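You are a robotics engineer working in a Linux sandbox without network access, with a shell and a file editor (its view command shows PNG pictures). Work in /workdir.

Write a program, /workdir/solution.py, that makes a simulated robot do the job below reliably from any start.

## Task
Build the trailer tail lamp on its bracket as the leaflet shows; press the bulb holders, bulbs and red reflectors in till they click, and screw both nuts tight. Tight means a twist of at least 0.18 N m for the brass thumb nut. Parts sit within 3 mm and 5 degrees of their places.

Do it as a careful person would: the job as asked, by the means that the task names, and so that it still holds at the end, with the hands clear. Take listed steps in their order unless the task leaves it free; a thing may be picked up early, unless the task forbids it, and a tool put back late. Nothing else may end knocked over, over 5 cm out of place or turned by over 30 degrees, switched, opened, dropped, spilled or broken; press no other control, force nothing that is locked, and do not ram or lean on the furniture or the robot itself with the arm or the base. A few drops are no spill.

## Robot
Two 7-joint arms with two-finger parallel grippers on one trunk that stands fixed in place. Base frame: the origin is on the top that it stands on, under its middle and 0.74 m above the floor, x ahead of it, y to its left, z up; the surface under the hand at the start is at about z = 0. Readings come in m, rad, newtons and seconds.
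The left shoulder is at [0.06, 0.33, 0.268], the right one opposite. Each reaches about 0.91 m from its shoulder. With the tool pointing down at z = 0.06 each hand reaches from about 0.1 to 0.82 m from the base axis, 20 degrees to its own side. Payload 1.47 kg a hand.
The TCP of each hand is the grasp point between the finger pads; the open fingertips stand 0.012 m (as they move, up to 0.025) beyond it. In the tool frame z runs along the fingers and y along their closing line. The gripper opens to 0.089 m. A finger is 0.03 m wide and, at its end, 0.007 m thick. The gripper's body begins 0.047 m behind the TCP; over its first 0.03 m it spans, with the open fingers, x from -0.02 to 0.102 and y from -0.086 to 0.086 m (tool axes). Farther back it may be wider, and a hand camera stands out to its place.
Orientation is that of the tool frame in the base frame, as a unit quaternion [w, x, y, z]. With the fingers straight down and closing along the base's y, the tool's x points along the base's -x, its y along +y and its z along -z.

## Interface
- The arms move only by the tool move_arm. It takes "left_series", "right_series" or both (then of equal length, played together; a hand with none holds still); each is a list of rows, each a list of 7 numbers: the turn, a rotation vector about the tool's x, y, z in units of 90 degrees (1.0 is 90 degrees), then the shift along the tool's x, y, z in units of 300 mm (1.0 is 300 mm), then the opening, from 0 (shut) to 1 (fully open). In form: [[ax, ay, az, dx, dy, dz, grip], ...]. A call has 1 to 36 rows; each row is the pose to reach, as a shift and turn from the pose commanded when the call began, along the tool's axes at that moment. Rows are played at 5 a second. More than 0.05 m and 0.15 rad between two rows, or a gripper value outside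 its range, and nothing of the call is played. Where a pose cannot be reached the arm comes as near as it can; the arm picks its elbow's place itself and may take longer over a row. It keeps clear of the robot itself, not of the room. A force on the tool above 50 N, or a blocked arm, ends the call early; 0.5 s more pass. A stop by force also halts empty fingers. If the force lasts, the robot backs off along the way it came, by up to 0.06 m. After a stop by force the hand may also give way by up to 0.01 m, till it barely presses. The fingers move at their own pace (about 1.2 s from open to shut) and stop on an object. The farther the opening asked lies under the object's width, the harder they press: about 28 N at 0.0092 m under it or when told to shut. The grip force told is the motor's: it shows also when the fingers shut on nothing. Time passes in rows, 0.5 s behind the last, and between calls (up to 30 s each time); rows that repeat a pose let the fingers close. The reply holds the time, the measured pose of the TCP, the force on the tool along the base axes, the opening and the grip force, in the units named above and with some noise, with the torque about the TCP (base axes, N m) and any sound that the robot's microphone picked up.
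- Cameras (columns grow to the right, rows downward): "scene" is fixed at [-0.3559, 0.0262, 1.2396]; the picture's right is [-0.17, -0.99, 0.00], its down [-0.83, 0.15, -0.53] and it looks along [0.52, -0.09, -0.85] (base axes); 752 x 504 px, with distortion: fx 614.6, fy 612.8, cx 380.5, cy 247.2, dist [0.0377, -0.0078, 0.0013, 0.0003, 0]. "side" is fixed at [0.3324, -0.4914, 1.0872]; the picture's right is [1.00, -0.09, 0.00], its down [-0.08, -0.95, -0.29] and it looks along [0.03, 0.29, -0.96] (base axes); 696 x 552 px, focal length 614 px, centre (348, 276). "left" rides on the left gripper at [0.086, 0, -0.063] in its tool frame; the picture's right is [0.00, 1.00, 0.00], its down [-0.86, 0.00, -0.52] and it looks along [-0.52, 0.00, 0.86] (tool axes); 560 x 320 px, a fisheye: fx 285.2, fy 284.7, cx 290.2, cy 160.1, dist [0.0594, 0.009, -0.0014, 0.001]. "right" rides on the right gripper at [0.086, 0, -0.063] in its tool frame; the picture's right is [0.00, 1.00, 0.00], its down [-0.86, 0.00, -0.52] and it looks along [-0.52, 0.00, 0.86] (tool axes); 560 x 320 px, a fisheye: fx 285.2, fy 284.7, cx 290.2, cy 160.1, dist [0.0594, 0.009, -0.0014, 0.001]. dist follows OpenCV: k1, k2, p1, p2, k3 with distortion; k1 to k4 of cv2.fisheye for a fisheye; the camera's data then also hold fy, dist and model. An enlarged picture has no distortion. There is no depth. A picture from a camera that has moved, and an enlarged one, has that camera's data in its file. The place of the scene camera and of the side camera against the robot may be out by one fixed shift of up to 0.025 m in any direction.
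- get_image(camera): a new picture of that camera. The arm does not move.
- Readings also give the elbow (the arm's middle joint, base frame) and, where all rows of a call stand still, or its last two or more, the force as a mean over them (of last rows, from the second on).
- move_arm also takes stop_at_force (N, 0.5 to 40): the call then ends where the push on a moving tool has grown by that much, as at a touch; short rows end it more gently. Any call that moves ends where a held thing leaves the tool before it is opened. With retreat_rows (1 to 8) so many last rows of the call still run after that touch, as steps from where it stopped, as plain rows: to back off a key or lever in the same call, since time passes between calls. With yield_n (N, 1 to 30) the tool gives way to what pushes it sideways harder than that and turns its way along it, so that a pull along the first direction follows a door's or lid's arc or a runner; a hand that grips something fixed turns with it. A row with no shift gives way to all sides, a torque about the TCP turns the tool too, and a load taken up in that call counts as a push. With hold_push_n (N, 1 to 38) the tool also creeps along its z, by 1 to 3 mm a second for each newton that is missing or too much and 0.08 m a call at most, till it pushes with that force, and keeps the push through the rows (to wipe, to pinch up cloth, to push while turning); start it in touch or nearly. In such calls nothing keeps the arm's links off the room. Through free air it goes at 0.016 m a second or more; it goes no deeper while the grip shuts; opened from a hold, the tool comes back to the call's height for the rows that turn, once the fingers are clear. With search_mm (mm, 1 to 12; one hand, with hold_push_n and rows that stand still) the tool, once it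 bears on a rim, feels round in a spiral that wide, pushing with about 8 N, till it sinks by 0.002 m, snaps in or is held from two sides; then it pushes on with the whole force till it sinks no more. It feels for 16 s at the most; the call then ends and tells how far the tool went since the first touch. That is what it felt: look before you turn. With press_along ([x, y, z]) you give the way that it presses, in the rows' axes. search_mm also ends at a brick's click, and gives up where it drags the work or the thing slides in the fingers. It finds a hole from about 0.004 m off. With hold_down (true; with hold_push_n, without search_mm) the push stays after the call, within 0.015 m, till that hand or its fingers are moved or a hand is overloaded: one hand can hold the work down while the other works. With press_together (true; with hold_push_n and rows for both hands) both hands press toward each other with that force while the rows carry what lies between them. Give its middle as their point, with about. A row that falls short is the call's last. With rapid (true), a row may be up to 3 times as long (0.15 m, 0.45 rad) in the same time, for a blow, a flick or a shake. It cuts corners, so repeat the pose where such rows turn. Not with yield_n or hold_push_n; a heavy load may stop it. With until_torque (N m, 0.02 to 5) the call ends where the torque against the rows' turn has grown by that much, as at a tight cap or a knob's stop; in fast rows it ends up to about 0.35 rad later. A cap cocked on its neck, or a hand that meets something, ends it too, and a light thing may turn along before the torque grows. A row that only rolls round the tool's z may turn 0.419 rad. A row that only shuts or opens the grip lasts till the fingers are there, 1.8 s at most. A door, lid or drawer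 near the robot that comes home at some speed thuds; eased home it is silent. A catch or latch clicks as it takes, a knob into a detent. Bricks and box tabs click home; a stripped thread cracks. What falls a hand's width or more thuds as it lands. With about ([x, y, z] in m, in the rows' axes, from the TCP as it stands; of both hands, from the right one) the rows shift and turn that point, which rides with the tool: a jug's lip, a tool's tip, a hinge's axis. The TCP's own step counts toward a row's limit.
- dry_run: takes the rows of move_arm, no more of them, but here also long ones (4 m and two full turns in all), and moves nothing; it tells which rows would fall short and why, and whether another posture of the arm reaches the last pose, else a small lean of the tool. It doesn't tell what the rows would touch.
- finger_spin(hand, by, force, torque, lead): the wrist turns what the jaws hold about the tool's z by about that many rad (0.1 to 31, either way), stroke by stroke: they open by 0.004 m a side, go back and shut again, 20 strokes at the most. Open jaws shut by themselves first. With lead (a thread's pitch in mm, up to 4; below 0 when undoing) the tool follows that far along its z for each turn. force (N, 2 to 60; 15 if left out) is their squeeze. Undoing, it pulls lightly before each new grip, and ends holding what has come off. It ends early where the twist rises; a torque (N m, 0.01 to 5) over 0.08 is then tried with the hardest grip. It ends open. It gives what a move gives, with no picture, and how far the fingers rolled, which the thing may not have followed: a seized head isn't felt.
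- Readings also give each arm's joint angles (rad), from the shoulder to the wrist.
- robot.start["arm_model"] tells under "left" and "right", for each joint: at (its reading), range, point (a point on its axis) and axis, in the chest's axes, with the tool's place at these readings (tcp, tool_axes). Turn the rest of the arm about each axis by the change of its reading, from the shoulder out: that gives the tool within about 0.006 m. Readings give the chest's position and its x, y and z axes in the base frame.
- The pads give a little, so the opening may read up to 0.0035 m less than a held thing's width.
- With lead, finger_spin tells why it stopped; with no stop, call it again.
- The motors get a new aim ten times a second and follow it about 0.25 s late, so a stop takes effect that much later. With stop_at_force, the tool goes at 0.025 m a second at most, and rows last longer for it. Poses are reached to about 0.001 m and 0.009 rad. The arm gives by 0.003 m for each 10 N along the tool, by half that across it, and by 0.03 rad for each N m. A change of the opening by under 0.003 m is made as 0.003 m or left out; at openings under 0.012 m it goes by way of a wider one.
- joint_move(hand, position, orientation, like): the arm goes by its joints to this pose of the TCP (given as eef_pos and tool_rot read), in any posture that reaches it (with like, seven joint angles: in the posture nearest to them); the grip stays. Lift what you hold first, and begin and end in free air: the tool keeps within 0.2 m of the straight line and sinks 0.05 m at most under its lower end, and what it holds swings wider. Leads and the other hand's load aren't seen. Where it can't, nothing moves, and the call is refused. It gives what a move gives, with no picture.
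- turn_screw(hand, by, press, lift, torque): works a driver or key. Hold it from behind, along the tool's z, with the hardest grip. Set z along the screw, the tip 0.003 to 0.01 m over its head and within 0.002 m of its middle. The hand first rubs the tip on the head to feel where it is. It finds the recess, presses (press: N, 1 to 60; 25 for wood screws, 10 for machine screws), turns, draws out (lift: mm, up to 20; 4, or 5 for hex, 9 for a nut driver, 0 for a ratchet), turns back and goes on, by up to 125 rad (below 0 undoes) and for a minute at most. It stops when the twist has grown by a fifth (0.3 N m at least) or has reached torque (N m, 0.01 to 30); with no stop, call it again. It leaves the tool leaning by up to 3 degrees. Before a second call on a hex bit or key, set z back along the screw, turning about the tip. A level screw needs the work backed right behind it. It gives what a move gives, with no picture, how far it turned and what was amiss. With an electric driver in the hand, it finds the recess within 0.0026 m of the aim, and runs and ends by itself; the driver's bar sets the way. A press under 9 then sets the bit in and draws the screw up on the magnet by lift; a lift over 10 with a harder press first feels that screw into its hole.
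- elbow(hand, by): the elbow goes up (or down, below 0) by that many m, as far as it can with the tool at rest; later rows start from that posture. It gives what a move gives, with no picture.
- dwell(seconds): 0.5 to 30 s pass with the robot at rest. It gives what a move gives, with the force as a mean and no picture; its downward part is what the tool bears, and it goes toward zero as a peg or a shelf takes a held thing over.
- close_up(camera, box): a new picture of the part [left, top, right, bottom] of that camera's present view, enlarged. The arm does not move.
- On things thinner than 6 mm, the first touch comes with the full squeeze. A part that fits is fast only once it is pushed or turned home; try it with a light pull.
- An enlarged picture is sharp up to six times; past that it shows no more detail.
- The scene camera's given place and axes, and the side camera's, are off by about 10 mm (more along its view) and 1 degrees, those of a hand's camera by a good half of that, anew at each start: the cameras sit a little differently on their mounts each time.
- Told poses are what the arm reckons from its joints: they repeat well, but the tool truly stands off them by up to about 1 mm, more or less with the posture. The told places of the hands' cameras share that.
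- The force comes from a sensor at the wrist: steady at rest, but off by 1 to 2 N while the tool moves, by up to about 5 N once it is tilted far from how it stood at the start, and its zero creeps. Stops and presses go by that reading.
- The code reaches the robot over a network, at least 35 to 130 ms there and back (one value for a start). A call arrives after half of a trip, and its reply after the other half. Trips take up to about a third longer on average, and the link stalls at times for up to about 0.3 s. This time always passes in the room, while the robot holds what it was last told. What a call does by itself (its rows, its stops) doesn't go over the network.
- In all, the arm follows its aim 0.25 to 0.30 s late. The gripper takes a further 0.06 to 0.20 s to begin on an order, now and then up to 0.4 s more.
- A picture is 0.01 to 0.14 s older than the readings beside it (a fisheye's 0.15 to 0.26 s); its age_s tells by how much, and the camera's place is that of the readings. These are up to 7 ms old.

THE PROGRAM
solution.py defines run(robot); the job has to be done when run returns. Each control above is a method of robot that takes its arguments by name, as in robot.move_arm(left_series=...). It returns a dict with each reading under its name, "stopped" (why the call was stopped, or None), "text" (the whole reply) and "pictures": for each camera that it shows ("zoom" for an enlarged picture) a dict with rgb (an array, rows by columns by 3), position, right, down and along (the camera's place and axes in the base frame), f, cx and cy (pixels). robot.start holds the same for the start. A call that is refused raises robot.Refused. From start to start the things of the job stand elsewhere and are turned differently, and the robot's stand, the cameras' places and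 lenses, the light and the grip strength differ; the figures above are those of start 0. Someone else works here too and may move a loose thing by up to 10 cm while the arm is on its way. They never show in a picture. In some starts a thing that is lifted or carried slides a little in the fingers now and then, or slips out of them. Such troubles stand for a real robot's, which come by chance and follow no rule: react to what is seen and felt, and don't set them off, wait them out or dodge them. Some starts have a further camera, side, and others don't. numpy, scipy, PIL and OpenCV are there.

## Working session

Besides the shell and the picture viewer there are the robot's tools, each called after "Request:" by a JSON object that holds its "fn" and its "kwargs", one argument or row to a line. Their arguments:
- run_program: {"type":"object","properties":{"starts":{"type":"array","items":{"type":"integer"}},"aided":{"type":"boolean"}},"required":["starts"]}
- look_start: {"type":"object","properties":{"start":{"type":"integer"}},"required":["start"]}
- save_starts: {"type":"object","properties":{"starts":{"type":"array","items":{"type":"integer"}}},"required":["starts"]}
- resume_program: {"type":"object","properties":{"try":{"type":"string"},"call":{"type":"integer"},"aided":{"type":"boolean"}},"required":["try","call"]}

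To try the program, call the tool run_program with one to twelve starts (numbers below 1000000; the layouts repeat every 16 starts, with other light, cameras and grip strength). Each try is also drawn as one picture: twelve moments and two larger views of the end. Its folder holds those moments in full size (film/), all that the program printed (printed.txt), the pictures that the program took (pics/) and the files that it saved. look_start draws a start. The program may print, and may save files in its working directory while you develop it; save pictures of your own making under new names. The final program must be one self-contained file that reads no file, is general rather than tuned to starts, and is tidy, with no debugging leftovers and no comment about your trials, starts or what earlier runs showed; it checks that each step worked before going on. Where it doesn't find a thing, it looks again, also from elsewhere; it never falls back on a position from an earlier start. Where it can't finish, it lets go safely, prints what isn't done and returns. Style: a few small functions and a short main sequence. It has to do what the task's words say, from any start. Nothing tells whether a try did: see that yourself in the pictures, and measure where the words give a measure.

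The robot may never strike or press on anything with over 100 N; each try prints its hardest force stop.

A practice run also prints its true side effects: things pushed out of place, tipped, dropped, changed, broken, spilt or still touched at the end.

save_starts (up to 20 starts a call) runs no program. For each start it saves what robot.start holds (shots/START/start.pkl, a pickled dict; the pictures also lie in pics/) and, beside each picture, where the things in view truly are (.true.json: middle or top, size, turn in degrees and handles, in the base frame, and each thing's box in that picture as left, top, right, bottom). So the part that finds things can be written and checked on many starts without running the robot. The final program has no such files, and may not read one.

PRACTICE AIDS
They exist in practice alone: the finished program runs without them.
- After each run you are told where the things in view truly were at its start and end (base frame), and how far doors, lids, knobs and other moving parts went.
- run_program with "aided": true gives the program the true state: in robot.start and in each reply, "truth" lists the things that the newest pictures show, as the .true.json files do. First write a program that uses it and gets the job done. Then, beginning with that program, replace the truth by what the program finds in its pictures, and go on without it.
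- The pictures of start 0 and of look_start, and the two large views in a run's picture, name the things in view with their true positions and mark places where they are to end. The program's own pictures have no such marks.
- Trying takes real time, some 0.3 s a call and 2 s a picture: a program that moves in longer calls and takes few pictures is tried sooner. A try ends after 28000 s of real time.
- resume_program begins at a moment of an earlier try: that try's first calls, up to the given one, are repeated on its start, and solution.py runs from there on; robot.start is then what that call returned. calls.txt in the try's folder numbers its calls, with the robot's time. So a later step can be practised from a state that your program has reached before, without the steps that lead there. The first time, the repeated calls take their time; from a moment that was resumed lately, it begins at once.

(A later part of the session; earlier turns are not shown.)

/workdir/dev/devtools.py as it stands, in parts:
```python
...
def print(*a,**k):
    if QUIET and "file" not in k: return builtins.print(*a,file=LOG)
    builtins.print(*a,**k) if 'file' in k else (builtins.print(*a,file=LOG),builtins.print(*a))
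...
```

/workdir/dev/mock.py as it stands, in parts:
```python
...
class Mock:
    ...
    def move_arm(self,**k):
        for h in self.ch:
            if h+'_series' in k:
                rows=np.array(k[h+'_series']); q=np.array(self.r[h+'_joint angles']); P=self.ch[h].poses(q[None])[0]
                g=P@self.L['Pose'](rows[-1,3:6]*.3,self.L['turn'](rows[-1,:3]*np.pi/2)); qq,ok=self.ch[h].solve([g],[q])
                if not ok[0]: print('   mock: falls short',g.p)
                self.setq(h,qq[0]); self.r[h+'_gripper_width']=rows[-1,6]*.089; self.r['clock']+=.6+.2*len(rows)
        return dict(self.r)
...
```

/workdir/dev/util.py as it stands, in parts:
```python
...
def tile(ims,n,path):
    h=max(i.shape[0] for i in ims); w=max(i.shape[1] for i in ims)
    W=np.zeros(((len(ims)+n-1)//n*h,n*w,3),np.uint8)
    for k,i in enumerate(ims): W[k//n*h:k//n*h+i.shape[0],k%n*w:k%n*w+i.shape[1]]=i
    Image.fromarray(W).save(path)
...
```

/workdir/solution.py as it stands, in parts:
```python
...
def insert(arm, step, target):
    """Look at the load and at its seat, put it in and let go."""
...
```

View /tmp/end0.png

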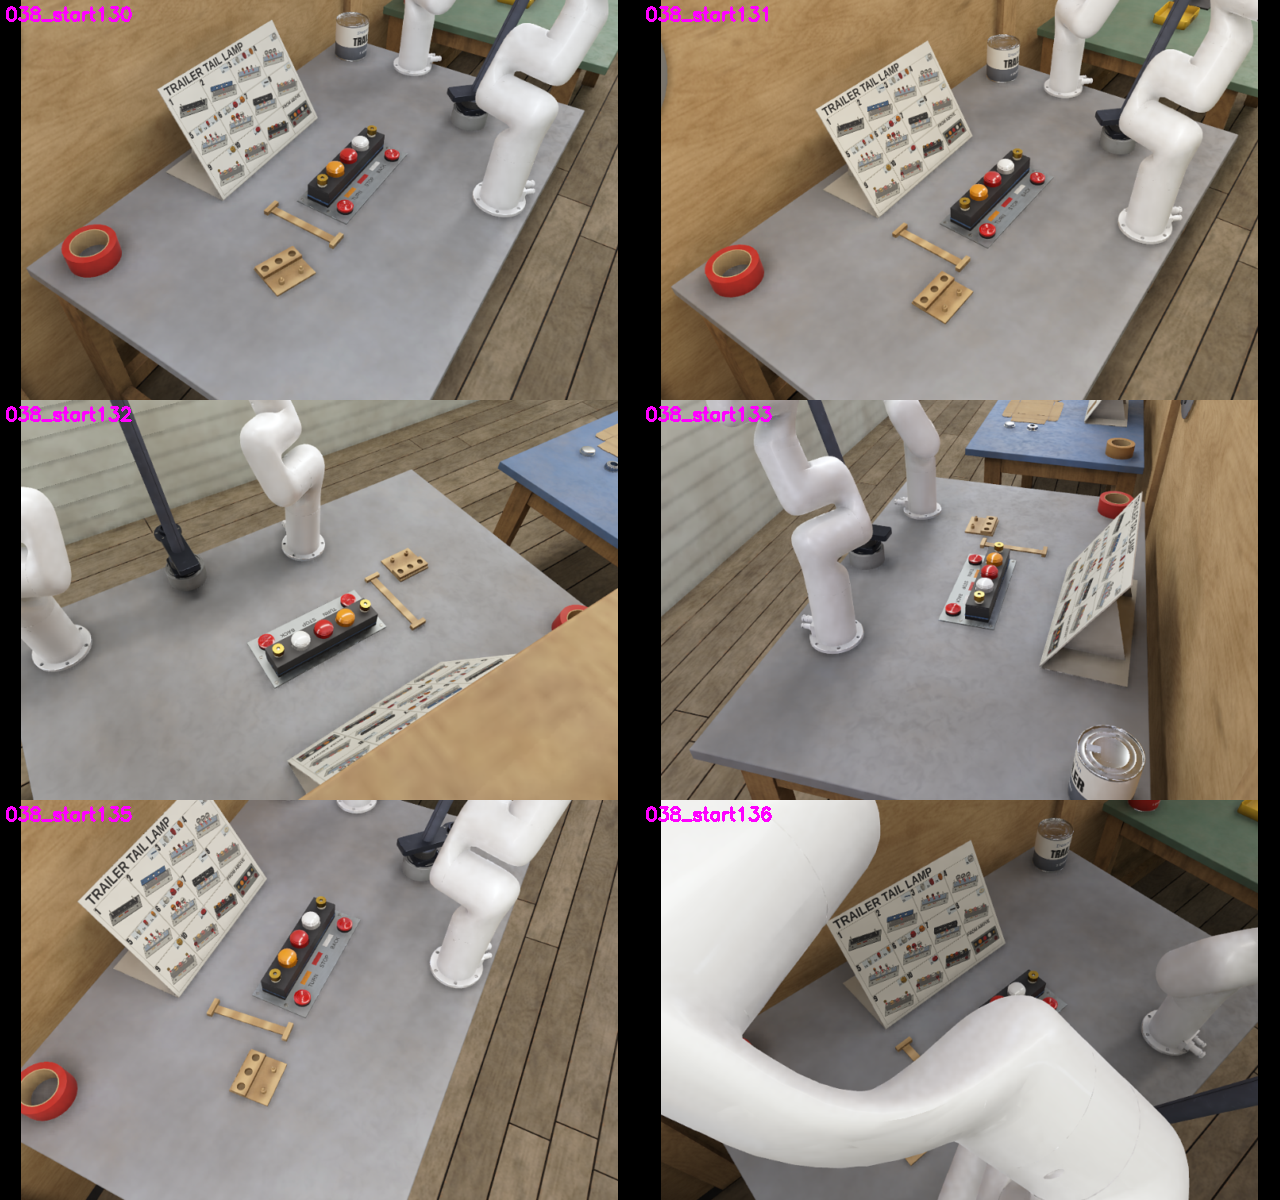

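View /tmp/end1.png

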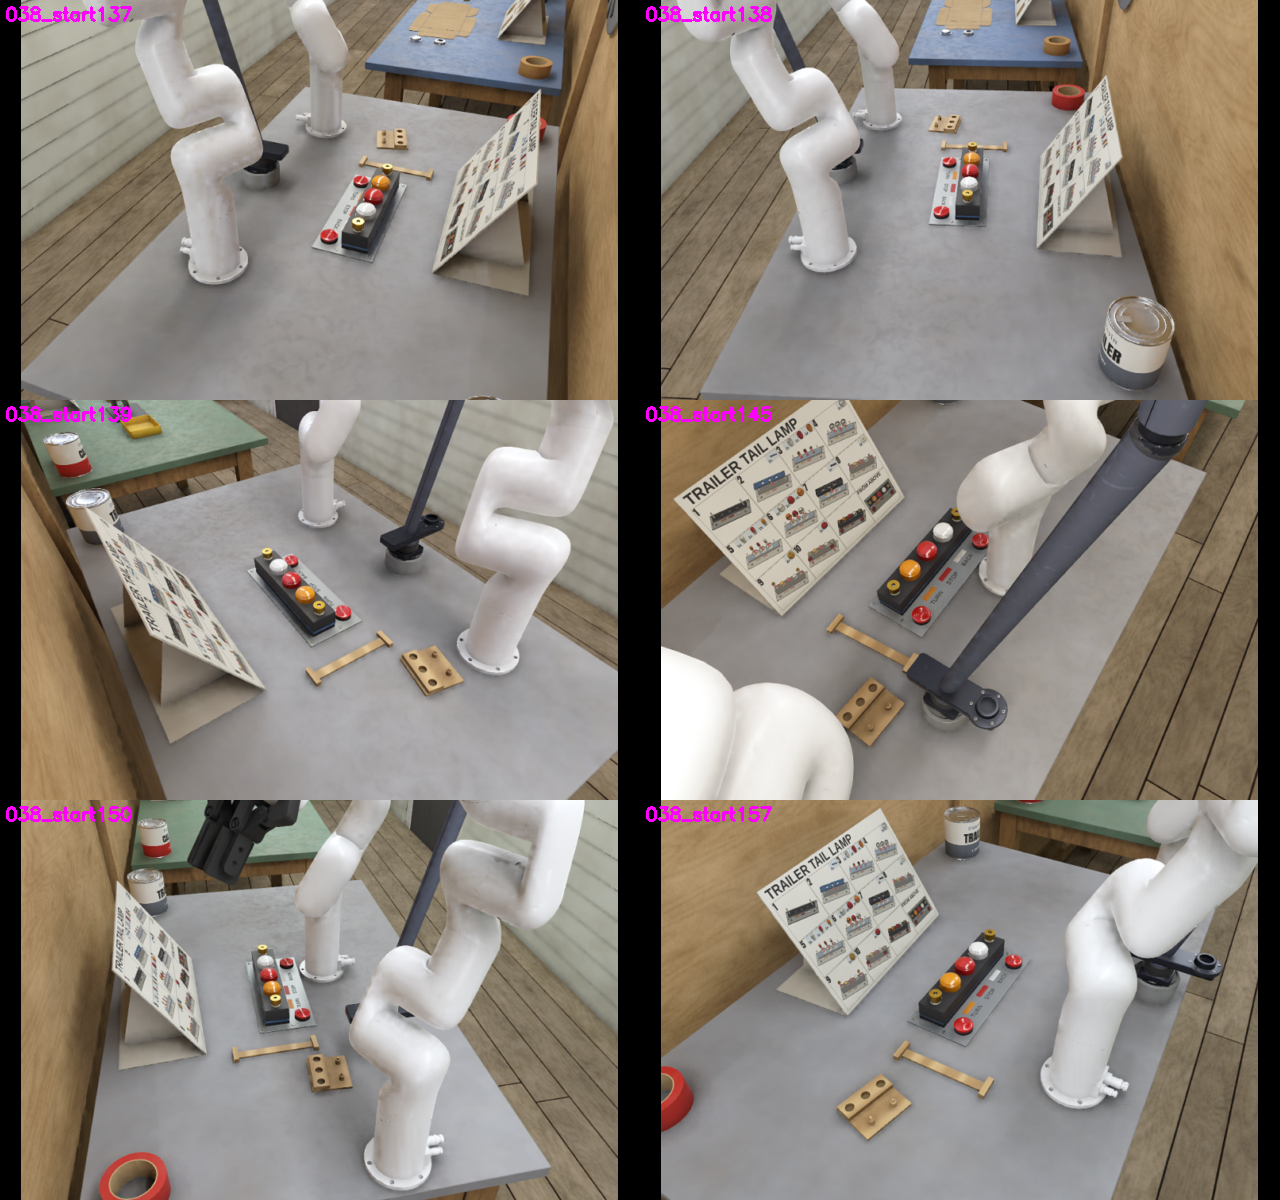

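```bash
cd /workdir; python3 -c "
import sys; sys.path.insert(0,'dev')
from util import *
ims=[]
for s in (136,145):
    ims.append(np.array(Image.open(f'runs/038_start{s}/film.png').convert('RGB'))[600:])
tile(ims,1,'/tmp/e2.png')
"; grep -n "def screw\|def tighten\|finger_spin\|TIGHT\|click" solution.py | head -50; tail -70 solution.py
```

```text
6:till they click, and the nuts are spun down to 0.25 N m. A picture of the seat confirms each step; a part that has
323:        self.own, self.keep_out, self.lamp, self.parts, self.hunches, self.clicks = robot_blocks(), {}, None, [], [], 0
330:        self.clicks += any(line.startswith("heard") and ("snap" in line or "click" in line) for line in reply["text"].splitlines())
1677:    """Push on the part with the fingertips, harder and harder, till it clicks or is felt to be home."""
1681:    clicks = cell.clicks
1684:            if cell.clicks == clicks:
1687:        part.fast = cell.clicks > clicks or abs(arm.pose.p[2] - tool.p[2]) < 0.0005
1692:def screw_tight(cell, part, step):
1698:        reply = arm.heed(cell.call("finger_spin", hand=arm.name, by=4 * np.pi, lead=1.25, torque=0.25), None)
1799:        part.seat, part.fast, clicks = step.seat(cell.lamp), False, cell.clicks
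1803:            part.fast = cell.clicks > clicks
         Step(COVER, (0, 0, 18), 58, 3),
         *[Step(WASHER, (x, 0, 52), 18, 6) for x in STUDS],
         *[Step(NUT, (x, 0, 55), 15, 11, screw_tight) for x in STUDS],
         *[Step(REFLECTOR, (x, PEG_LINE, 4), 7, 4, press_home, 16) for x in STUDS]]


def move_on(cell, part, step, whim):
    """Pick a part up and bring it to its seat, or to a place from where that can be done."""
    if part.misses_at(part.middle) % 3 == 2:
        return push_clear(cell, part)
    plan, fitting = plan_next(cell, part, step, whim)
    plan.arm.plan = plan
    if pick_up(cell, part, plan):
        part.seat, part.fast, clicks = step.seat(cell.lamp), False, cell.clicks
        go(plan.arm, plan.above_target)
        if fitting:
            insert(plan.arm, step, plan.target)
            part.fast = cell.clicks > clicks
            check_seat(plan.arm, part, step)
        else:
            set_down(plan.arm, plan.target)


def install(cell, step):
    """Get one part into its seat and fast there, however many moves and second tries that takes."""
    spare = [part for part in cell.parts if part.kind is step.kind and not part.fitted]
    part = min(spare, key=lambda part: np.linalg.norm(part.middle - step.seat(cell.lamp).p) if part.pose else np.inf)
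    troubles = finishes = 0
    for _ in range(20):
        try:
            look_for(cell, part)
            loose = step.finish and not part.fast
            if not step.holds(cell.lamp, part, 0.16 if loose else 0.12) or loose and finishes == 3:
                finishes = 0
                move_on(cell, part, step, 0.3 * troubles)
            elif loose:
                check_seat(step.finish(cell, part, step), part, step)
                finishes += 1
            else:
                part.pose, part.fitted = step.seat(cell.lamp), True
                return
        except (Trouble, cell.robot.Refused) as trouble:
            troubles += 1
            recover(cell, trouble)
    raise Stuck(f"the {part} could not be fitted")


def get_bearings(cell):
    for _ in range(3):
        try:
            return survey(cell)
        except (Trouble, cell.robot.Refused) as trouble:
            recover(cell, trouble)
    raise Stuck("the bench could not be surveyed")


def run(robot):
    cell, left = Cell(robot), list(STEPS)
    try:
        get_bearings(cell)
        while left:
            install(cell, left[0])
            left.pop(0)
        print("The lamp is built.")
    except (Stuck, Trouble, robot.Refused) as trouble:
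        print(f"Stopped: {trouble}. Not fitted: {', '.join(step.kind.name for step in left)}.")
    for arm in cell.arms:
        if arm.rest is not None and not arm.resting:
            with suppress(Trouble, robot.Refused):
                arm.park()
```

View /tmp/e2.png

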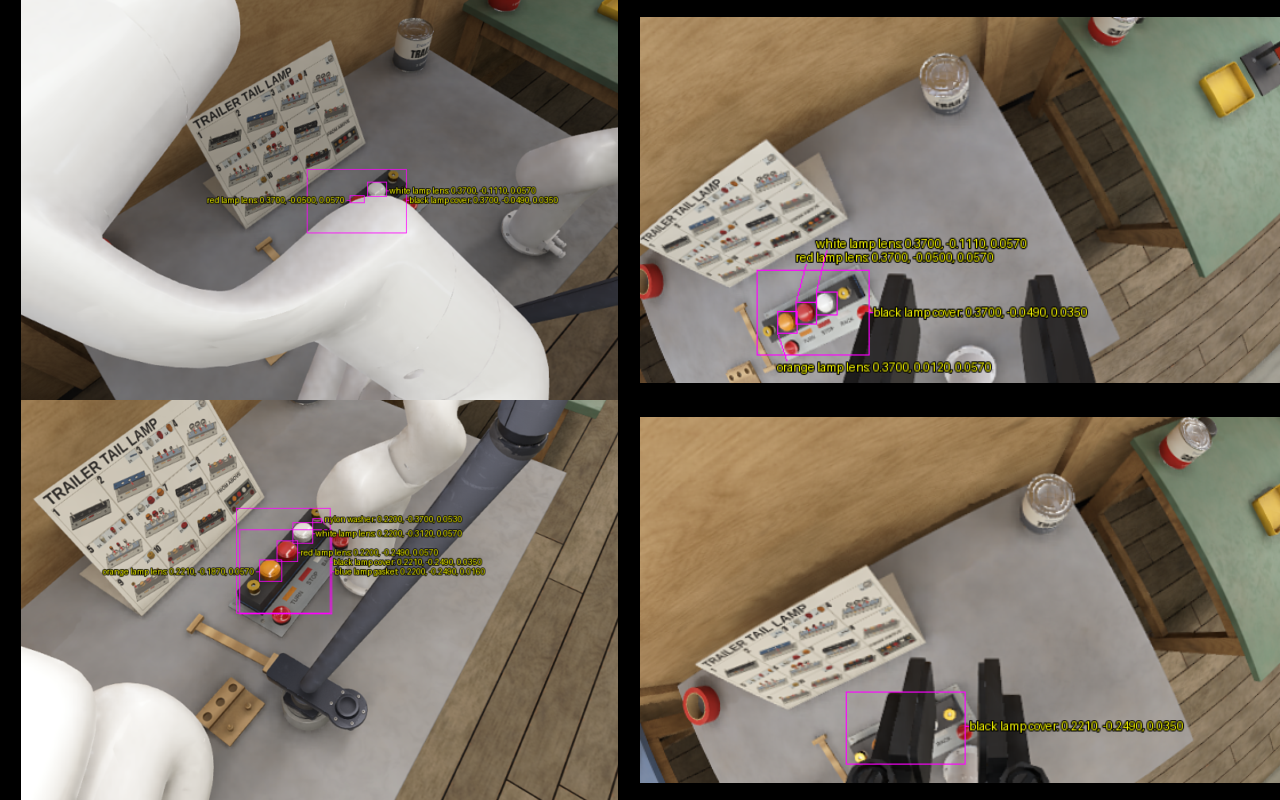

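```bash
cd /workdir; sed -n 1672,1712p solution.py; for s in 138 157 139 150; do echo == $s; grep -v -E "(joint_move|dwell|close_up|move_arm|get_image|finger_spin)$" runs/038_start$s/calls.txt | head; done; grep -n "did not close" -B28 solution.py | tail -50
```

```text
        costs.append(10 * abs(lean))
    return come_over(cell, part, tools, costs, opening)


def press_home(cell, part, step):
    """Push on the part with the fingertips, harder and harder, till it clicks or is felt to be home."""
    top = step.seat(cell.lamp).p[2] + part.kind.shape.skin[:, 2].max()
    arm, tool = work_above(cell, part, top, step.fingers, np.arange(-3, 7) * 0.2)
    arm.home_in(raised(tool, step.entry + 0.003))
    clicks = cell.clicks
    if arm.feel(tool.p - raised(tool, step.entry + 0.008).p, 3) and arm.pose.p[2] - tool.p[2] < step.play + 0.003:
        for force in (12, 17, 22, 27, 32, 38, 38):
            if cell.clicks == clicks:
                arm.push(force, 2, yield_n=1.2)
        arm.push(1.5, 2.5, yield_n=1.2)
        part.fast = cell.clicks > clicks or abs(arm.pose.p[2] - tool.p[2]) < 0.0005
    arm.move(arm.hover, 0.015)
    return arm


def screw_tight(cell, part, step):
    """Spin the nut down its stud till the twist reaches its mark, from a fresh posture for every two turns."""
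    for _ in range(7):
        arm, tool = work_above(cell, part, step.place[2] + 0.01, 0.036)
        arm.move(tool.shifted(UP * 0.025))
        arm.home_in(tool)
        reply = arm.heed(cell.call("finger_spin", hand=arm.name, by=4 * np.pi, lead=1.25, torque=0.25), None)
        part.fast = "rose to the torque" in reply["text"]
        arm.set_fingers(0.036)
        with suppress(OutOfReach):
            arm.move(Pose(arm.hover.p, arm.aim.R), 0.015)
        if part.fast:
            break
    return arm


def push_clear(cell, part):
    """Push a part that cannot be gripped where it is toward more room, with the shut fingers."""
    balls, middle, tools, costs = part.kind.shape.balls(part.pose), part.middle, [], []
    height = max(ground_under(cell.blocks([part]), balls[:, :3]), balls[:, 2].min()) + 0.3 * np.ptp(balls[:, 2])
    walls = [b for b in cell.own + cell.blocks([part]) if b.top > height]
== 138
== 157
== 139
== 150
1530-
1531-def pick_up(cell, part, plan):
1532-    """Look at the part from just above, grip it and lift it. False where it lies too far off the plan."""
1533-    arm, kind = plan.arm, part.kind
1534-    arm.set_fingers(plan.opening)
1535-    go(arm, plan.above_source)
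1536-    view, blocks = look_close(arm, kind, plan.source), cell.blocks([part])
1537-    rivals = part.guesses(view, blocks, post(part.middle - UP, 0.04, 2)) if part.handled else []
1538-    fits = [examine([view], kind, grounded(cell, part, p), blocks, height=0.0002) for p in [plan.source, *rivals]]
1539-    score, pose = max(fits, key=lambda f: f[0] + 0.08 * (f is fits[0]))
1540-    if score < 0.8 * SURE:
1541-        part.lose()
1542-        update(cell, view)
1543-        raise Trouble(f"the {part} does not show where it was last seen")
1544-    part.pose = pose
1545-    if np.abs(pose @ kind.shape.skin - plan.source @ kind.shape.skin).max() > 0.005:
1546-        return False
1547-    tool = pose @ plan.grab
1548-    arm.home_in(backed(tool, 0.05))
1549-    if arm.feel(tool.p - backed(tool, 0.05).p, 5, 0.005) and (tool.p - arm.pose.p) @ tool.R[:, 2] > 0.002:
1550-        part.miss()
1551-        raise Trouble(f"the fingers met something beside the {part}")
1552-    arm.correct(tool)
1553-    arm.set_fingers(0)
1554-    part.handled = True
1555-    if abs(arm.opening + 0.0005 - plan.width) > 0.003:
1556-        arm.set_fingers(plan.opening)
1557-        part.miss()
1558:        raise Trouble(f"the fingers did not close on the {part}")
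```

Request:
{"fn": "run_program", "kwargs": {
  "starts": [144,140,142,143]
}}

```text
start 144: the program ran to its end; ended at 1610 s after 800 calls; force stops 0; side effects: none; picture: runs/039_start144/film.png
truly, at the start (base frame, m): blue lamp gasket middle [0.244, -0.003, 0.014], turned 45.0 degrees; black lamp cover middle [0.494, -0.444, 0.017], turned 46.0 degrees; chrome reflector cup middle [0.558, -0.513, 0.013], turned 77.0 degrees; orange lamp lens middle [0.296, -0.3, 0.019], turned -13.0 degrees; chrome reflector cup middle [0.709, -0.322, 0.013], turned 171.0 degrees; red lamp lens middle [0.617, -0.46, 0.019], turned 41.0 degrees; chrome reflector cup middle [0.58, -0.246, 0.013], turned 93.0 degrees; white lamp lens middle [0.718, -0.504, 0.019], turned -156.0 degrees; nylon washer middle [0.14, 0.082, 0.02], turned -41.0 degrees; nylon washer middle [0.178, 0.049, 0.02], turned -41.0 degrees; orange bulb holder middle [0.061, -0.223, 0.014], turned 153.0 degrees; orange lamp bulb middle [0.178, -0.163, 0.009], turned -148.0 degrees; red bulb holder middle [0.448, -0.063, 0.014], turned -76.0 degrees; red lamp bulb middle [0.207, -0.327, 0.009], turned -140.0 degrees; white bulb holder middle [-0.03, 0.078, 0.014], turned -9.0 degrees; white lamp bulb middle [0.255, -0.208, 0.01], turned 18.0 degrees
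truly, at the end (base frame, m): blue lamp gasket middle [0.404, -0.162, 0.016], turned -45.0 degrees; black lamp cover middle [0.403, -0.164, 0.035], turned 135.0 degrees; chrome reflector cup middle [0.447, -0.207, 0.031], turned 119.0 degrees; orange lamp lens middle [0.359, -0.119, 0.057], turned 2.0 degrees; chrome reflector cup middle [0.403, -0.162, 0.031], turned -167.0 degrees; red lamp lens middle [0.403, -0.162, 0.057], turned 82.0 degrees; chrome reflector cup middle [0.359, -0.119, 0.031], turned 115.0 degrees; white lamp lens middle [0.447, -0.206, 0.057], turned -125.0 degrees; nylon washer middle [0.488, -0.247, 0.053], turned -104.0 degrees; nylon washer middle [0.318, -0.078, 0.053], turned -70.0 degrees; orange bulb holder middle [0.359, -0.119, 0.018], turned 153.0 degrees; orange lamp bulb middle [0.358, -0.119, 0.042], turned 86.0 degrees; red bulb holder middle [0.403, -0.163, 0.018], turned -83.0 degrees; red lamp bulb middle [0.403, -0.163, 0.042], turned 38.0 degrees; white bulb holder middle [0.447, -0.206, 0.018], turned -100.0 degrees; white lamp bulb middle [0.447, -0.206, 0.042], turned -47.0 degrees
the reflector slipped out of the fingers; trying again
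The lamp is built.

start 140: the program ran to its end; ended at 1494 s after 770 calls; force stops 0; side effects: none; picture: runs/039_start140/film.png
truly, at the start (base frame, m): blue lamp gasket middle [0.562, 0.322, 0.014], turned -45.0 degrees; black lamp cover middle [0.27, -0.015, 0.017], turned -45.0 degrees; chrome reflector cup middle [-0.066, 0.115, 0.013], turned 120.0 degrees; orange lamp lens middle [-0.014, -0.143, 0.019], turned -97.0 degrees; chrome reflector cup middle [0.16, -0.016, 0.013], turned 40.0 degrees; red lamp lens middle [0.372, -0.202, 0.019], turned -40.0 degrees; chrome reflector cup middle [0.191, 0.262, 0.013], turned 5.0 degrees; white lamp lens middle [0.263, -0.124, 0.019], turned 7.0 degrees; nylon washer middle [0.604, 0.488, 0.02], turned -136.0 degrees; nylon washer middle [0.567, 0.454, 0.02], turned -136.0 degrees; orange bulb holder middle [0.675, 0.387, 0.014], turned 6.0 degrees; orange lamp bulb middle [0.234, 0.312, 0.009], turned -142.0 degrees; red bulb holder middle [0.545, 0.525, 0.014], turned 172.0 degrees; red lamp bulb middle [0.403, 0.362, 0.009], turned 57.0 degrees; white bulb holder middle [0.391, 0.575, 0.014], turned -74.0 degrees; white lamp bulb middle [0.491, 0.297, 0.013], turned -65.0 degrees
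truly, at the end (base frame, m): blue lamp gasket middle [0.404, 0.163, 0.016], turned -135.0 degrees; black lamp cover middle [0.404, 0.163, 0.035], turned 45.0 degrees; chrome reflector cup middle [0.359, 0.119, 0.031], turned 143.0 degrees; orange lamp lens middle [0.447, 0.207, 0.057], turned 9.0 degrees; chrome reflector cup middle [0.403, 0.162, 0.031], turned 86.0 degrees; red lamp lens middle [0.402, 0.163, 0.057], turned -3.0 degrees; chrome reflector cup middle [0.447, 0.207, 0.031], turned 170.0 degrees; white lamp lens middle [0.36, 0.119, 0.057], turned 37.0 degrees; nylon washer middle [0.318, 0.078, 0.053], turned 159.0 degrees; nylon washer middle [0.487, 0.248, 0.053], turned -158.0 degrees; orange bulb holder middle [0.446, 0.207, 0.019], turned -17.0 degrees; orange lamp bulb middle [0.445, 0.207, 0.042], turned 5.0 degrees; red bulb holder middle [0.403, 0.163, 0.018], turned 126.0 degrees; red lamp bulb middle [0.403, 0.163, 0.042], turned 46.0 degrees; white bulb holder middle [0.359, 0.119, 0.018], turned -150.0 degrees; white lamp bulb middle [0.359, 0.119, 0.042], turned 50.0 degrees
The lamp is built.

start 142: the program ran to its end; ended at 1844 s after 895 calls; force stops 0; side effects: none; picture: runs/039_start142/film.png
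truly, at the start (base frame, m): blue lamp gasket middle [0.36, 0.159, 0.014], turned -1.0 degrees; black lamp cover middle [0.477, -0.161, 0.017], turned 90.0 degrees; chrome reflector cup middle [0.213, -0.291, 0.013], turned -85.0 degrees; orange lamp lens middle [0.177, -0.191, 0.019], turned 24.0 degrees; chrome reflector cup middle [0.35, -0.27, 0.013], turned -75.0 degrees; red lamp lens middle [0.585, -0.325, 0.019], turned 169.0 degrees; chrome reflector cup middle [0.232, -0.441, 0.013], turned 133.0 degrees; white lamp lens middle [0.468, -0.478, 0.019], turned -59.0 degrees; nylon washer middle [0.316, 0.327, 0.02], turned -107.0 degrees; nylon washer middle [0.301, 0.279, 0.02], turned -107.0 degrees; orange bulb holder middle [0.143, 0.273, 0.014], turned -116.0 degrees; orange lamp bulb middle [0.376, 0.444, 0.009], turned 22.0 degrees; red bulb holder middle [0.581, 0.23, 0.014], turned 165.0 degrees; red lamp bulb middle [0.208, 0.033, 0.009], turned -92.0 degrees; white bulb holder middle [0.54, 0.347, 0.014], turned 2.0 degrees; white lamp bulb middle [0.124, 0.218, 0.009], turned -138.0 degrees
truly, at the end (base frame, m): blue lamp gasket middle [0.37, -0.051, 0.016], turned -90.0 degrees; black lamp cover middle [0.37, -0.05, 0.035], turned 90.0 degrees; chrome reflector cup middle [0.371, -0.05, 0.031], turned -168.0 degrees; orange lamp lens middle [0.37, 0.012, 0.057], turned 2.0 degrees; chrome reflector cup middle [0.37, 0.012, 0.031], turned -60.0 degrees; red lamp lens middle [0.371, -0.05, 0.057], turned -146.0 degrees; chrome reflector cup middle [0.37, -0.112, 0.031], turned -84.0 degrees; white lamp lens middle [0.369, -0.112, 0.057], turned -7.0 degrees; nylon washer middle [0.37, -0.17, 0.053], turned -154.0 degrees; nylon washer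 middle [0.37, 0.07, 0.053], turned -122.0 degrees; orange bulb holder middle [0.37, 0.012, 0.018], turned -72.0 degrees; orange lamp bulb middle [0.37, 0.012, 0.042], turned -120.0 degrees; red bulb holder middle [0.37, -0.05, 0.018], turned 127.0 degrees; red lamp bulb middle [0.37, -0.05, 0.042], turned 47.0 degrees; white bulb holder middle [0.37, -0.112, 0.018], turned -59.0 degrees; white lamp bulb middle [0.37, -0.112, 0.042], turned -127.0 degrees
The lamp is built.

start 143: the program ran to its end; ended at 1602 s after 764 calls; force stops 0; side effects: none; picture: runs/039_start143/film.png
truly, at the start (base frame, m): blue lamp gasket middle [0.562, 0.322, 0.014], turned -45.0 degrees; black lamp cover middle [0.165, 0.07, 0.017], turned 142.0 degrees; chrome reflector cup middle [0.338, -0.044, 0.013], turned -12.0 degrees; orange lamp lens middle [-0.029, -0.111, 0.019], turned -157.0 degrees; chrome reflector cup middle [0.133, -0.084, 0.013], turned -49.0 degrees; red lamp lens middle [0.073, -0.165, 0.019], turned -12.0 degrees; chrome reflector cup middle [0.295, -0.14, 0.013], turned 147.0 degrees; white lamp lens middle [-0.012, 0.161, 0.019], turned 120.0 degrees; nylon washer middle [0.596, 0.463, 0.02], turned -123.0 degrees; nylon washer middle [0.569, 0.421, 0.02], turned -123.0 degrees; orange bulb holder middle [0.75, 0.371, 0.014], turned 151.0 degrees; orange lamp bulb middle [0.305, 0.426, 0.009], turned 70.0 degrees; red bulb holder middle [0.352, 0.328, 0.014], turned 78.0 degrees; red lamp bulb middle [0.364, 0.309, 0.009], turned 145.0 degrees; white bulb holder middle [0.394, 0.529, 0.014], turned -41.0 degrees; white lamp bulb middle [0.387, 0.444, 0.009], turned 30.0 degrees
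truly, at the end (base frame, m): blue lamp gasket middle [0.402, 0.162, 0.016], turned -135.0 degrees; black lamp cover middle [0.402, 0.163, 0.035], turned -135.0 degrees; chrome reflector cup middle [0.447, 0.207, 0.031], turned 25.0 degrees; orange lamp lens middle [0.447, 0.206, 0.057], turned -66.0 degrees; chrome reflector cup middle [0.359, 0.119, 0.031], turned -4.0 degrees; red lamp lens middle [0.403, 0.163, 0.057], turned -67.0 degrees; chrome reflector cup middle [0.403, 0.163, 0.031], turned -175.0 degrees; white lamp lens middle [0.36, 0.119, 0.057], turned -60.0 degrees; nylon washer middle [0.318, 0.077, 0.053], turned 172.0 degrees; nylon washer middle [0.487, 0.247, 0.053], turned -148.0 degrees; orange bulb holder middle [0.447, 0.206, 0.018], turned 129.0 degrees; orange lamp bulb middle [0.447, 0.206, 0.042], turned 14.0 degrees; red bulb holder middle [0.403, 0.163, 0.018], turned 56.0 degrees; red lamp bulb middle [0.402, 0.163, 0.042], turned -152.0 degrees; white bulb holder middle [0.359, 0.119, 0.019], turned -104.0 degrees; white lamp bulb middle [0.358, 0.12, 0.042], turned -112.0 degrees
The lamp is built.
```

```bash
cd /workdir; python3 -c "
import sys; sys.path.insert(0,'dev')
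from util import *
ims=[]
for d in sorted(glob.glob('runs/039_start*/film')):
    f=sorted(glob.glob(d+'/*.png'))[-1]
    im=np.array(Image.open(f).convert('RGB')).copy()
    cv2.putText(im,d.split('/')[1],(5,20),0,.6,(255,0,255),2)
    ims.append(im)
    ims.append(np.array(Image.open(d+'.png').convert('RGB'))[600:,640:])
tile(ims,2,'/tmp/end2.png')
"; for d in runs/038_start* runs/039_start*; do echo -n "$d spins: "; grep -c finger_spin $d/calls.txt; done; md5sum solution.py runs/039_start*/solution.py runs/038_start130/solution.py
```

```text
runs/038_start130 spins: 8
runs/038_start131 spins: 8
runs/038_start132 spins: 8
runs/038_start133 spins: 8
runs/038_start135 spins: 8
runs/038_start136 spins: 8
runs/038_start137 spins: 8
runs/038_start138 spins: 8
runs/038_start139 spins: 8
runs/038_start145 spins: 7
runs/038_start150 spins: 9
runs/038_start157 spins: 8
runs/039_start140 spins: 8
runs/039_start142 spins: 8
runs/039_start143 spins: 8
runs/039_start144 spins: 6
31517bb866a7c68a19b9923bbf657499  solution.py
31517bb866a7c68a19b9923bbf657499  runs/039_start140/solution.py
31517bb866a7c68a19b9923bbf657499  runs/039_start142/solution.py
31517bb866a7c68a19b9923bbf657499  runs/039_start143/solution.py
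31517bb866a7c68a19b9923bbf657499  runs/039_start144/solution.py
31517bb866a7c68a19b9923bbf657499  runs/038_start130/solution.py
```

View /tmp/end2.png

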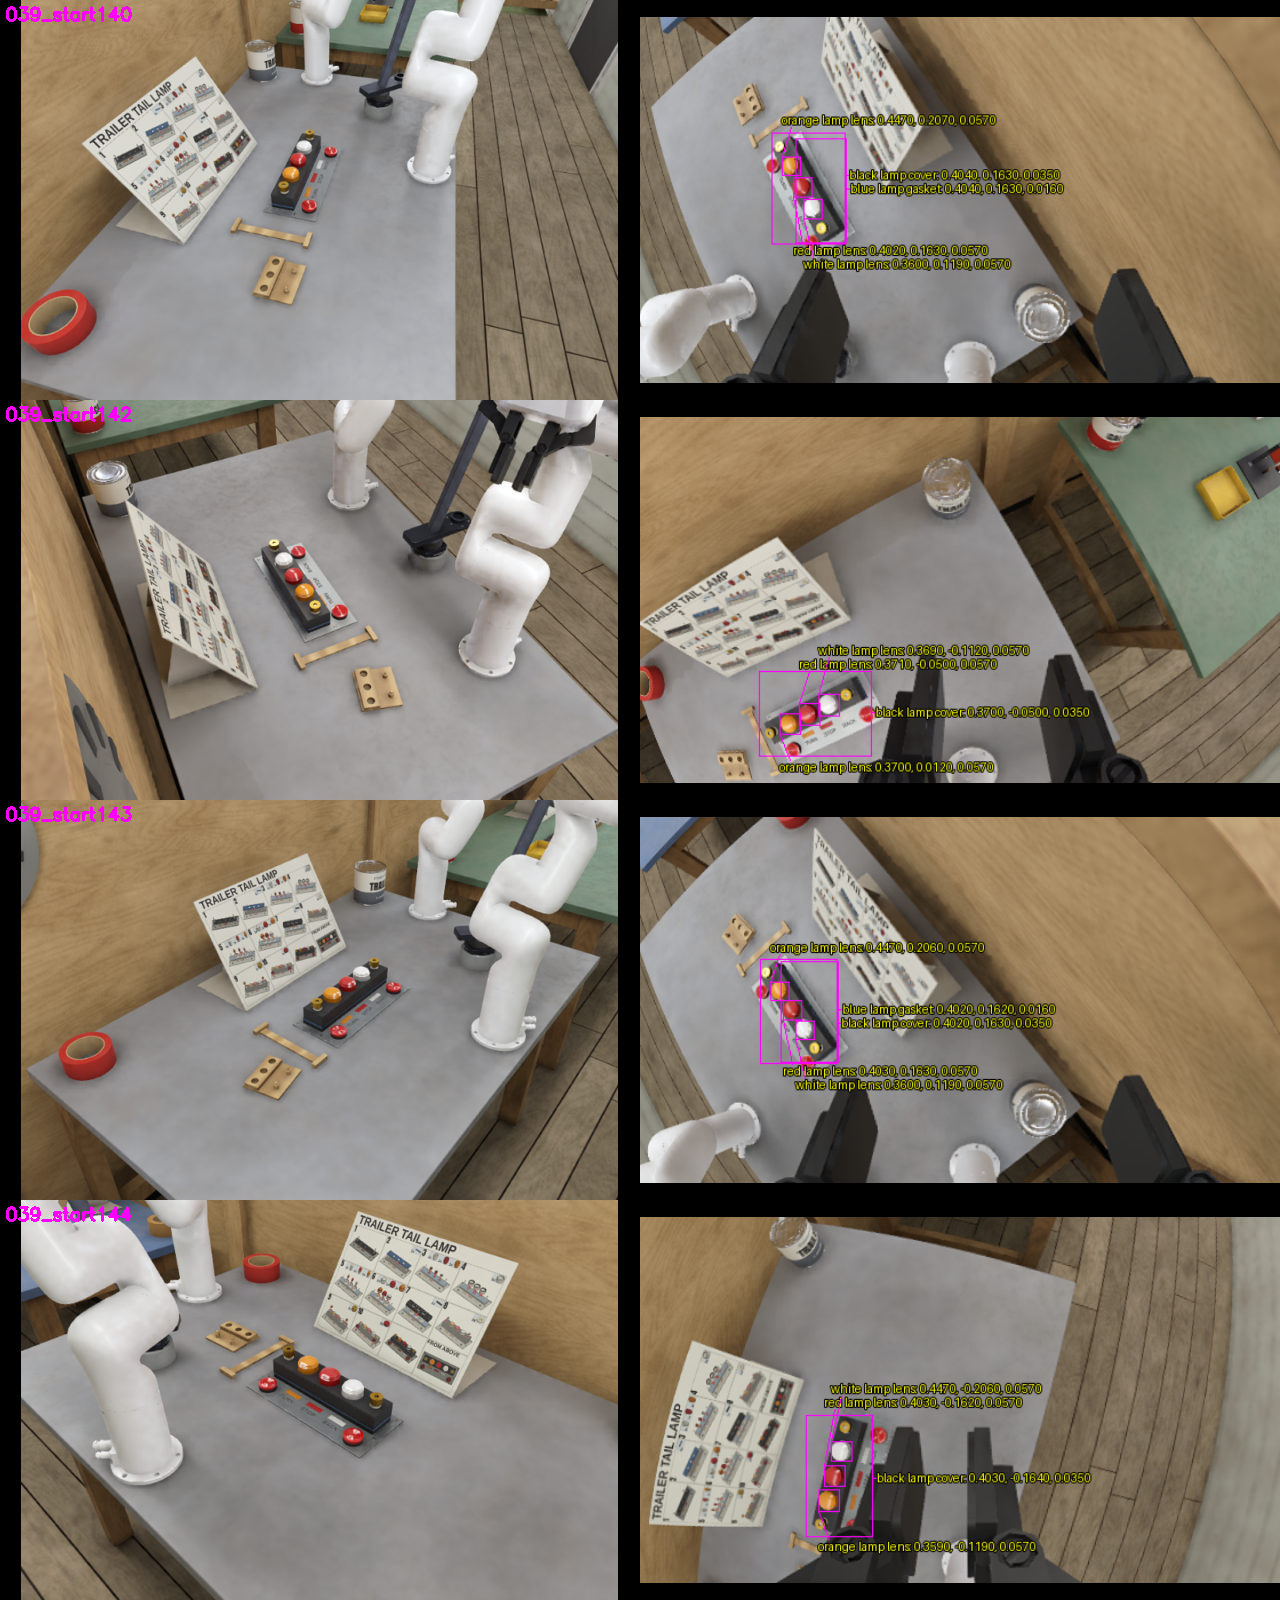

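```bash
cd /workdir; for d in runs/038_start* runs/039_start*; do echo -n "$d: "; awk '{ if ($4=="finger_spin") printf "%d:%.0fs ", $1, $2-p; p=$2 } END {print ""}' $d/calls.txt; done; tail -5 runs/039_start144/calls.txt; ls runs/039_start144/pics | grep png | tail -32 | tr '\n' ' '; grep -n "def check_seat" -A26 solution.py
```

```text
runs/038_start130: 593:50s 600:51s 607:51s 614:12s 646:43s 653:50s 662:50s 671:13s 
runs/038_start131: 616:42s 623:52s 630:51s 637:12s 687:51s 696:51s 705:52s 713:13s 
runs/038_start132: 617:42s 624:51s 633:50s 642:22s 673:52s 680:52s 687:52s 694:12s 
runs/038_start133: 625:51s 632:51s 639:51s 648:13s 680:51s 689:50s 696:51s 703:12s 
runs/038_start135: 668:52s 675:52s 682:52s 689:13s 720:51s 729:51s 736:50s 743:21s 
runs/038_start136: 592:51s 600:51s 609:51s 618:22s 648:42s 655:50s 662:52s 669:13s 
runs/038_start137: 576:42s 583:50s 590:51s 597:12s 628:42s 635:50s 644:50s 653:12s 
runs/038_start138: 617:43s 624:50s 631:51s 638:13s 672:42s 679:52s 686:51s 693:14s 
runs/038_start139: 668:51s 675:51s 684:51s 691:12s 719:42s 727:51s 736:51s 743:22s 
runs/038_start145: 700:43s 708:51s 715:59s 753:50s 762:51s 769:50s 776:21s 
runs/038_start150: 719:51s 726:51s 735:52s 744:14s 785:63s 794:63s 803:62s 810:62s 817:69s 
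runs/038_start157: 626:42s 633:52s 640:52s 648:12s 681:51s 690:51s 699:50s 708:12s 
runs/039_start140: 608:42s 615:51s 624:51s 632:12s 663:51s 672:51s 679:51s 686:13s 
runs/039_start142: 726:43s 735:51s 744:51s 751:12s 783:42s 791:50s 798:51s 805:13s 
runs/039_start143: 595:50s 604:50s 611:51s 620:20s 653:42s 662:52s 669:51s 678:12s 
runs/039_start144: 634:42s 643:51s 652:59s 683:51s 692:51s 699:59s 
791 1603.4 s move_arm
792 1604.4 s dwell
793 1604.5 s close_up
794 1607.4 s joint_move
795 1610.2 s joint_move
561_zoom.png 568_zoom.png 573_zoom.png 584_zoom.png 591_zoom.png 595_zoom.png 603_zoom.png 611_zoom.png 615_zoom.png 626_zoom.png 635_zoom.png 639_zoom.png 647_zoom.png 658_zoom.png 663_zoom.png 680_zoom.png 687_zoom.png 717_zoom.png 721_zoom.png 730_zoom.png 739_zoom.png 766_zoom.png 770_zoom.png 782_zoom.png 789_zoom.png 804_zoom.png 808_zoom.png 823_zoom.png 827_zoom.png 836_zoom.png 844_zoom.png 857_zoom.png 1639:def check_seat(arm, part, step):
1640-    """Look at a part that should be in its seat, if need be from other sides too, and take its pose from the picture."""
1641-    cell, kind, seat = arm.cell, part.kind, step.seat(arm.cell.lamp)
1642-    for attempt in range(4):
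1643-        view = look_at(cell.arms, part.middle, 0.2, 0.6, 0.6, whim=2.0) if attempt else look_close(arm, kind, seat)
1644-        fits = [examine([view], kind, seat.shifted(UP * z), cell.blocks([part]), 0.0006, 0.003, 0.02)
1645-                for z in (0, 0.003, 0.006, step.entry) if view]
1646-        score, pose = max(fits, key=lambda f: f[0], default=(0.0, None))
1647-        if score > HUNCH:
1648-            part.pose = pose
1649-            return
1650-    part.lose()
1651-
1652-
1653-def come_over(cell, part, tools, costs, opening):
1654-    """Bring an empty hand over the best of some tool poses at a part. Gives the arm and that pose."""
1655-    found = []
1656-    for arm in cell.arms:
1657-        numbers, more, postures = reach(arm, tools, lambda tool: raised(tool, 0.05), (opening,), [part])
1658-        found += zip(np.array(costs)[numbers] + more + 0.1 * arm.distance(postures) + 0.5 * arm.resting, [arm] * len(more), numbers, postures)
1659-    for _, arm, k, posture in sorted(found, key=lambda f: f[0])[:4]:
1660-        arm.set_fingers(opening)
1661-        if arm.travel(posture):
1662-            return arm, tools[k]
1663-    raise Trouble(f"no arm can work at the {part}")
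1664-
1665-
```

```bash
cd /workdir; cat > solution.py <<'EOF'
import numpy as np
def run(robot):
    s = robot.start
    h = min(("left", "right"), key=lambda h: s[h + "_eef_pos"][2])
    r = robot.finger_spin(hand=h, by=4 * np.pi, lead=1.25, torque=0.25)
    print("SPIN1", [l for l in r["text"].splitlines() if "twist" in l or "roll" in l], r[h + "_eef_pos"])
    r = robot.finger_spin(hand=h, by=1.0, lead=1.25, torque=0.19)
    print("SPIN2", [l for l in r["text"].splitlines() if "twist" in l or "roll" in l], r[h + "_eef_pos"])
    g = float(r[h + "_gripper_width"]) / 0.089
    g = min(1.0, g + 0.1)
    robot.move_arm(**{h + "_series": [[0, 0, 0, 0, 0, 0, g]] * 3})
    robot.move_arm(**{h + "_series": [[0, 0, 0, 0, 0, -k * 0.02 / 0.3, g] for k in range(1, 4)]})
    for cam in (h, "scene"):
        r = robot.get_image(camera=cam)
        for t in r.get("truth", []):
            if "nut" in t["name"]:
                print(cam, t)
EOF
sed -n 696,700p runs/039_start144/calls.txt; sed -n 814,818p runs/038_start150/calls.txt
```

```text
696 1401.4 s joint_move
697 1402.2 s move_arm
698 1403.4 s move_arm
699 1462.0 s finger_spin
700 1463.0 s move_arm
814 1817.4 s joint_move
815 1818.2 s move_arm
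816 1819.4 s move_arm
817 1888.0 s finger_spin
818 1889.6 s move_arm
```

Request:
{"fn": "resume_program", "kwargs": {
  "try": "039_start144",
  "call": 698,
  "aided": true
}}

```text
start 144: the program ran to its end; ended at 1458 s after 6 calls; force stops 1, the hardest at 157 N; side effects: none; picture: runs/040_start144/film.png
truly, at the start (base frame, m): blue lamp gasket middle [0.244, -0.003, 0.014], turned 45.0 degrees; black lamp cover middle [0.494, -0.444, 0.017], turned 46.0 degrees; chrome reflector cup middle [0.558, -0.513, 0.013], turned 77.0 degrees; orange lamp lens middle [0.296, -0.3, 0.019], turned -13.0 degrees; chrome reflector cup middle [0.709, -0.322, 0.013], turned 171.0 degrees; red lamp lens middle [0.617, -0.46, 0.019], turned 41.0 degrees; chrome reflector cup middle [0.58, -0.246, 0.013], turned 93.0 degrees; white lamp lens middle [0.718, -0.504, 0.019], turned -156.0 degrees; nylon washer middle [0.14, 0.082, 0.02], turned -41.0 degrees; nylon washer middle [0.178, 0.049, 0.02], turned -41.0 degrees; orange bulb holder middle [0.061, -0.223, 0.014], turned 153.0 degrees; orange lamp bulb middle [0.178, -0.163, 0.009], turned -148.0 degrees; red bulb holder middle [0.448, -0.063, 0.014], turned -76.0 degrees; red lamp bulb middle [0.207, -0.327, 0.009], turned -140.0 degrees; white bulb holder middle [-0.03, 0.078, 0.014], turned -9.0 degrees; white lamp bulb middle [0.255, -0.208, 0.01], turned 18.0 degrees
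truly, at the end (base frame, m): blue lamp gasket middle [0.404, -0.162, 0.016], turned -45.0 degrees; black lamp cover middle [0.403, -0.163, 0.035], turned 135.0 degrees; chrome reflector cup middle [0.447, -0.206, 0.031], turned 119.0 degrees; orange lamp lens middle [0.36, -0.119, 0.057], turned 2.0 degrees; chrome reflector cup middle [0.403, -0.163, 0.031], turned -150.0 degrees; red lamp lens middle [0.403, -0.162, 0.057], turned 82.0 degrees; chrome reflector cup middle [0.359, -0.118, 0.031], turned 123.0 degrees; white lamp lens middle [0.447, -0.206, 0.057], turned -126.0 degrees; nylon washer middle [0.488, -0.247, 0.053], turned -103.0 degrees; nylon washer middle [0.318, -0.078, 0.053], turned -70.0 degrees; orange bulb holder middle [0.359, -0.119, 0.018], turned 153.0 degrees; orange lamp bulb middle [0.359, -0.119, 0.042], turned 86.0 degrees; red bulb holder middle [0.403, -0.163, 0.018], turned -84.0 degrees; red lamp bulb middle [0.403, -0.163, 0.042], turned 57.0 degrees; white bulb holder middle [0.447, -0.206, 0.018], turned -100.0 degrees; white lamp bulb middle [0.447, -0.206, 0.042], turned -45.0 degrees
SPIN1 ['fingers rolled: 12.566'] [0.4885, -0.2471, 0.088]
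SPIN2 ['fingers rolled: 0.017', 'stopped: the twist at the wrist rose to the torque asked for'] [0.4884, -0.2478, 0.0875]
```

Request:
{"fn": "resume_program", "kwargs": {
  "try": "038_start150",
  "call": 816,
  "aided": true
}}

```text
start 150: the program ran to its end; ended at 1678 s after 6 calls; force stops 0; side effects: tl nut0 on the floor; tl nut1 on the floor; picture: runs/041_start150/film.png
truly, at the start (base frame, m): blue lamp gasket middle [0.238, -0.023, 0.014], turned 1.0 degrees; black lamp cover middle [0.117, -0.449, 0.017], turned 2.0 degrees; chrome reflector cup middle [0.299, -0.198, 0.013], turned -103.0 degrees; orange lamp lens middle [0.31, -0.399, 0.019], turned 67.0 degrees; chrome reflector cup middle [0.067, -0.667, 0.013], turned 67.0 degrees; red lamp lens middle [-0.013, -0.228, 0.019], turned -156.0 degrees; chrome reflector cup middle [0.302, -0.649, 0.013], turned 15.0 degrees; white lamp lens middle [0.082, -0.576, 0.019], turned -90.0 degrees; nylon washer middle [0.111, 0.105, 0.02], turned -94.0 degrees; nylon washer middle [0.108, 0.056, 0.02], turned -94.0 degrees; orange bulb holder middle [0.233, 0.082, 0.014], turned 115.0 degrees; orange lamp bulb middle [0.098, -0.109, 0.01], turned 113.0 degrees; red bulb holder middle [0.4, 0.142, 0.014], turned 7.0 degrees; white bulb holder middle [0.054, -0.111, 0.014], turned -13.0 degrees; white lamp bulb middle [0.16, -0.267, 0.013], turned 27.0 degrees; brass thumb nut middle [0.188, 0.174, 0.01], turned -19.0 degrees
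truly, at the end (base frame, m): blue lamp gasket middle [0.219, -0.249, 0.016], turned 90.0 degrees; black lamp cover middle [0.214, -0.248, 0.057], turned -89.0 degrees; chrome reflector cup middle [0.219, -0.188, 0.031], turned -110.0 degrees; orange lamp lens middle [0.218, -0.188, 0.057], turned -71.0 degrees; chrome reflector cup middle [0.22, -0.307, 0.042], turned -37.0 degrees; red lamp lens middle [0.219, -0.249, 0.058], turned -157.0 degrees; chrome reflector cup middle [0.22, -0.25, 0.032], turned -151.0 degrees; white lamp lens middle [0.206, -0.308, 0.079], turned -75.0 degrees; nylon washer middle [0.179, -0.366, 0.006], turned -84.0 degrees; nylon washer middle [0.371, -0.082, 0.002], turned 39.0 degrees; orange bulb holder middle [0.22, -0.188, 0.019], turned 116.0 degrees; red bulb holder middle [0.22, -0.25, 0.018], turned -137.0 degrees; white lamp bulb middle [0.225, -0.29, 0.047], turned -29.0 degrees; brass thumb nut middle [0.632, 0.306, -0.73], turned 109.0 degrees; round red reflector middle [0.025, 0.142, 0.007], turned 96.0 degrees; brass thumb nut middle [-1.377, -0.936, -0.727], turned 109.0 degrees
SPIN1 ['fingers rolled: 0.0'] [0.2183, -0.3677, 0.0994]
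SPIN2 ['fingers rolled: 0.0'] [0.2183, -0.3677, 0.0996]
right {'name': 'brass thumb nut', 'centre': [0.632, 0.306, -0.73], 'size': [0.026, 0.026, 0.019], 'yaw': 109.0, 'tilt': 180, 'foot_top_z': [-0.74, -0.721]}
scene {'name': 'brass thumb nut', 'centre': [0.632, 0.306, -0.73], 'size': [0.026, 0.026, 0.019], 'yaw': 109.0, 'tilt': 180, 'foot_top_z': [-0.74, -0.721]}
scene {'name': 'brass thumb nut', 'centre': [-1.377, -0.936, -0.727], 'size': [0.026, 0.026, 0.019], 'yaw': 109.0, 'tilt': 90, 'foot_top_z': [-0.745, -0.709]}
```

```bash
cd /workdir; cp solution.py /tmp/probe_nut.py; cp /tmp/solution_038.py solution.py; md5sum solution.py
```

```text
31517bb866a7c68a19b9923bbf657499  solution.py
```

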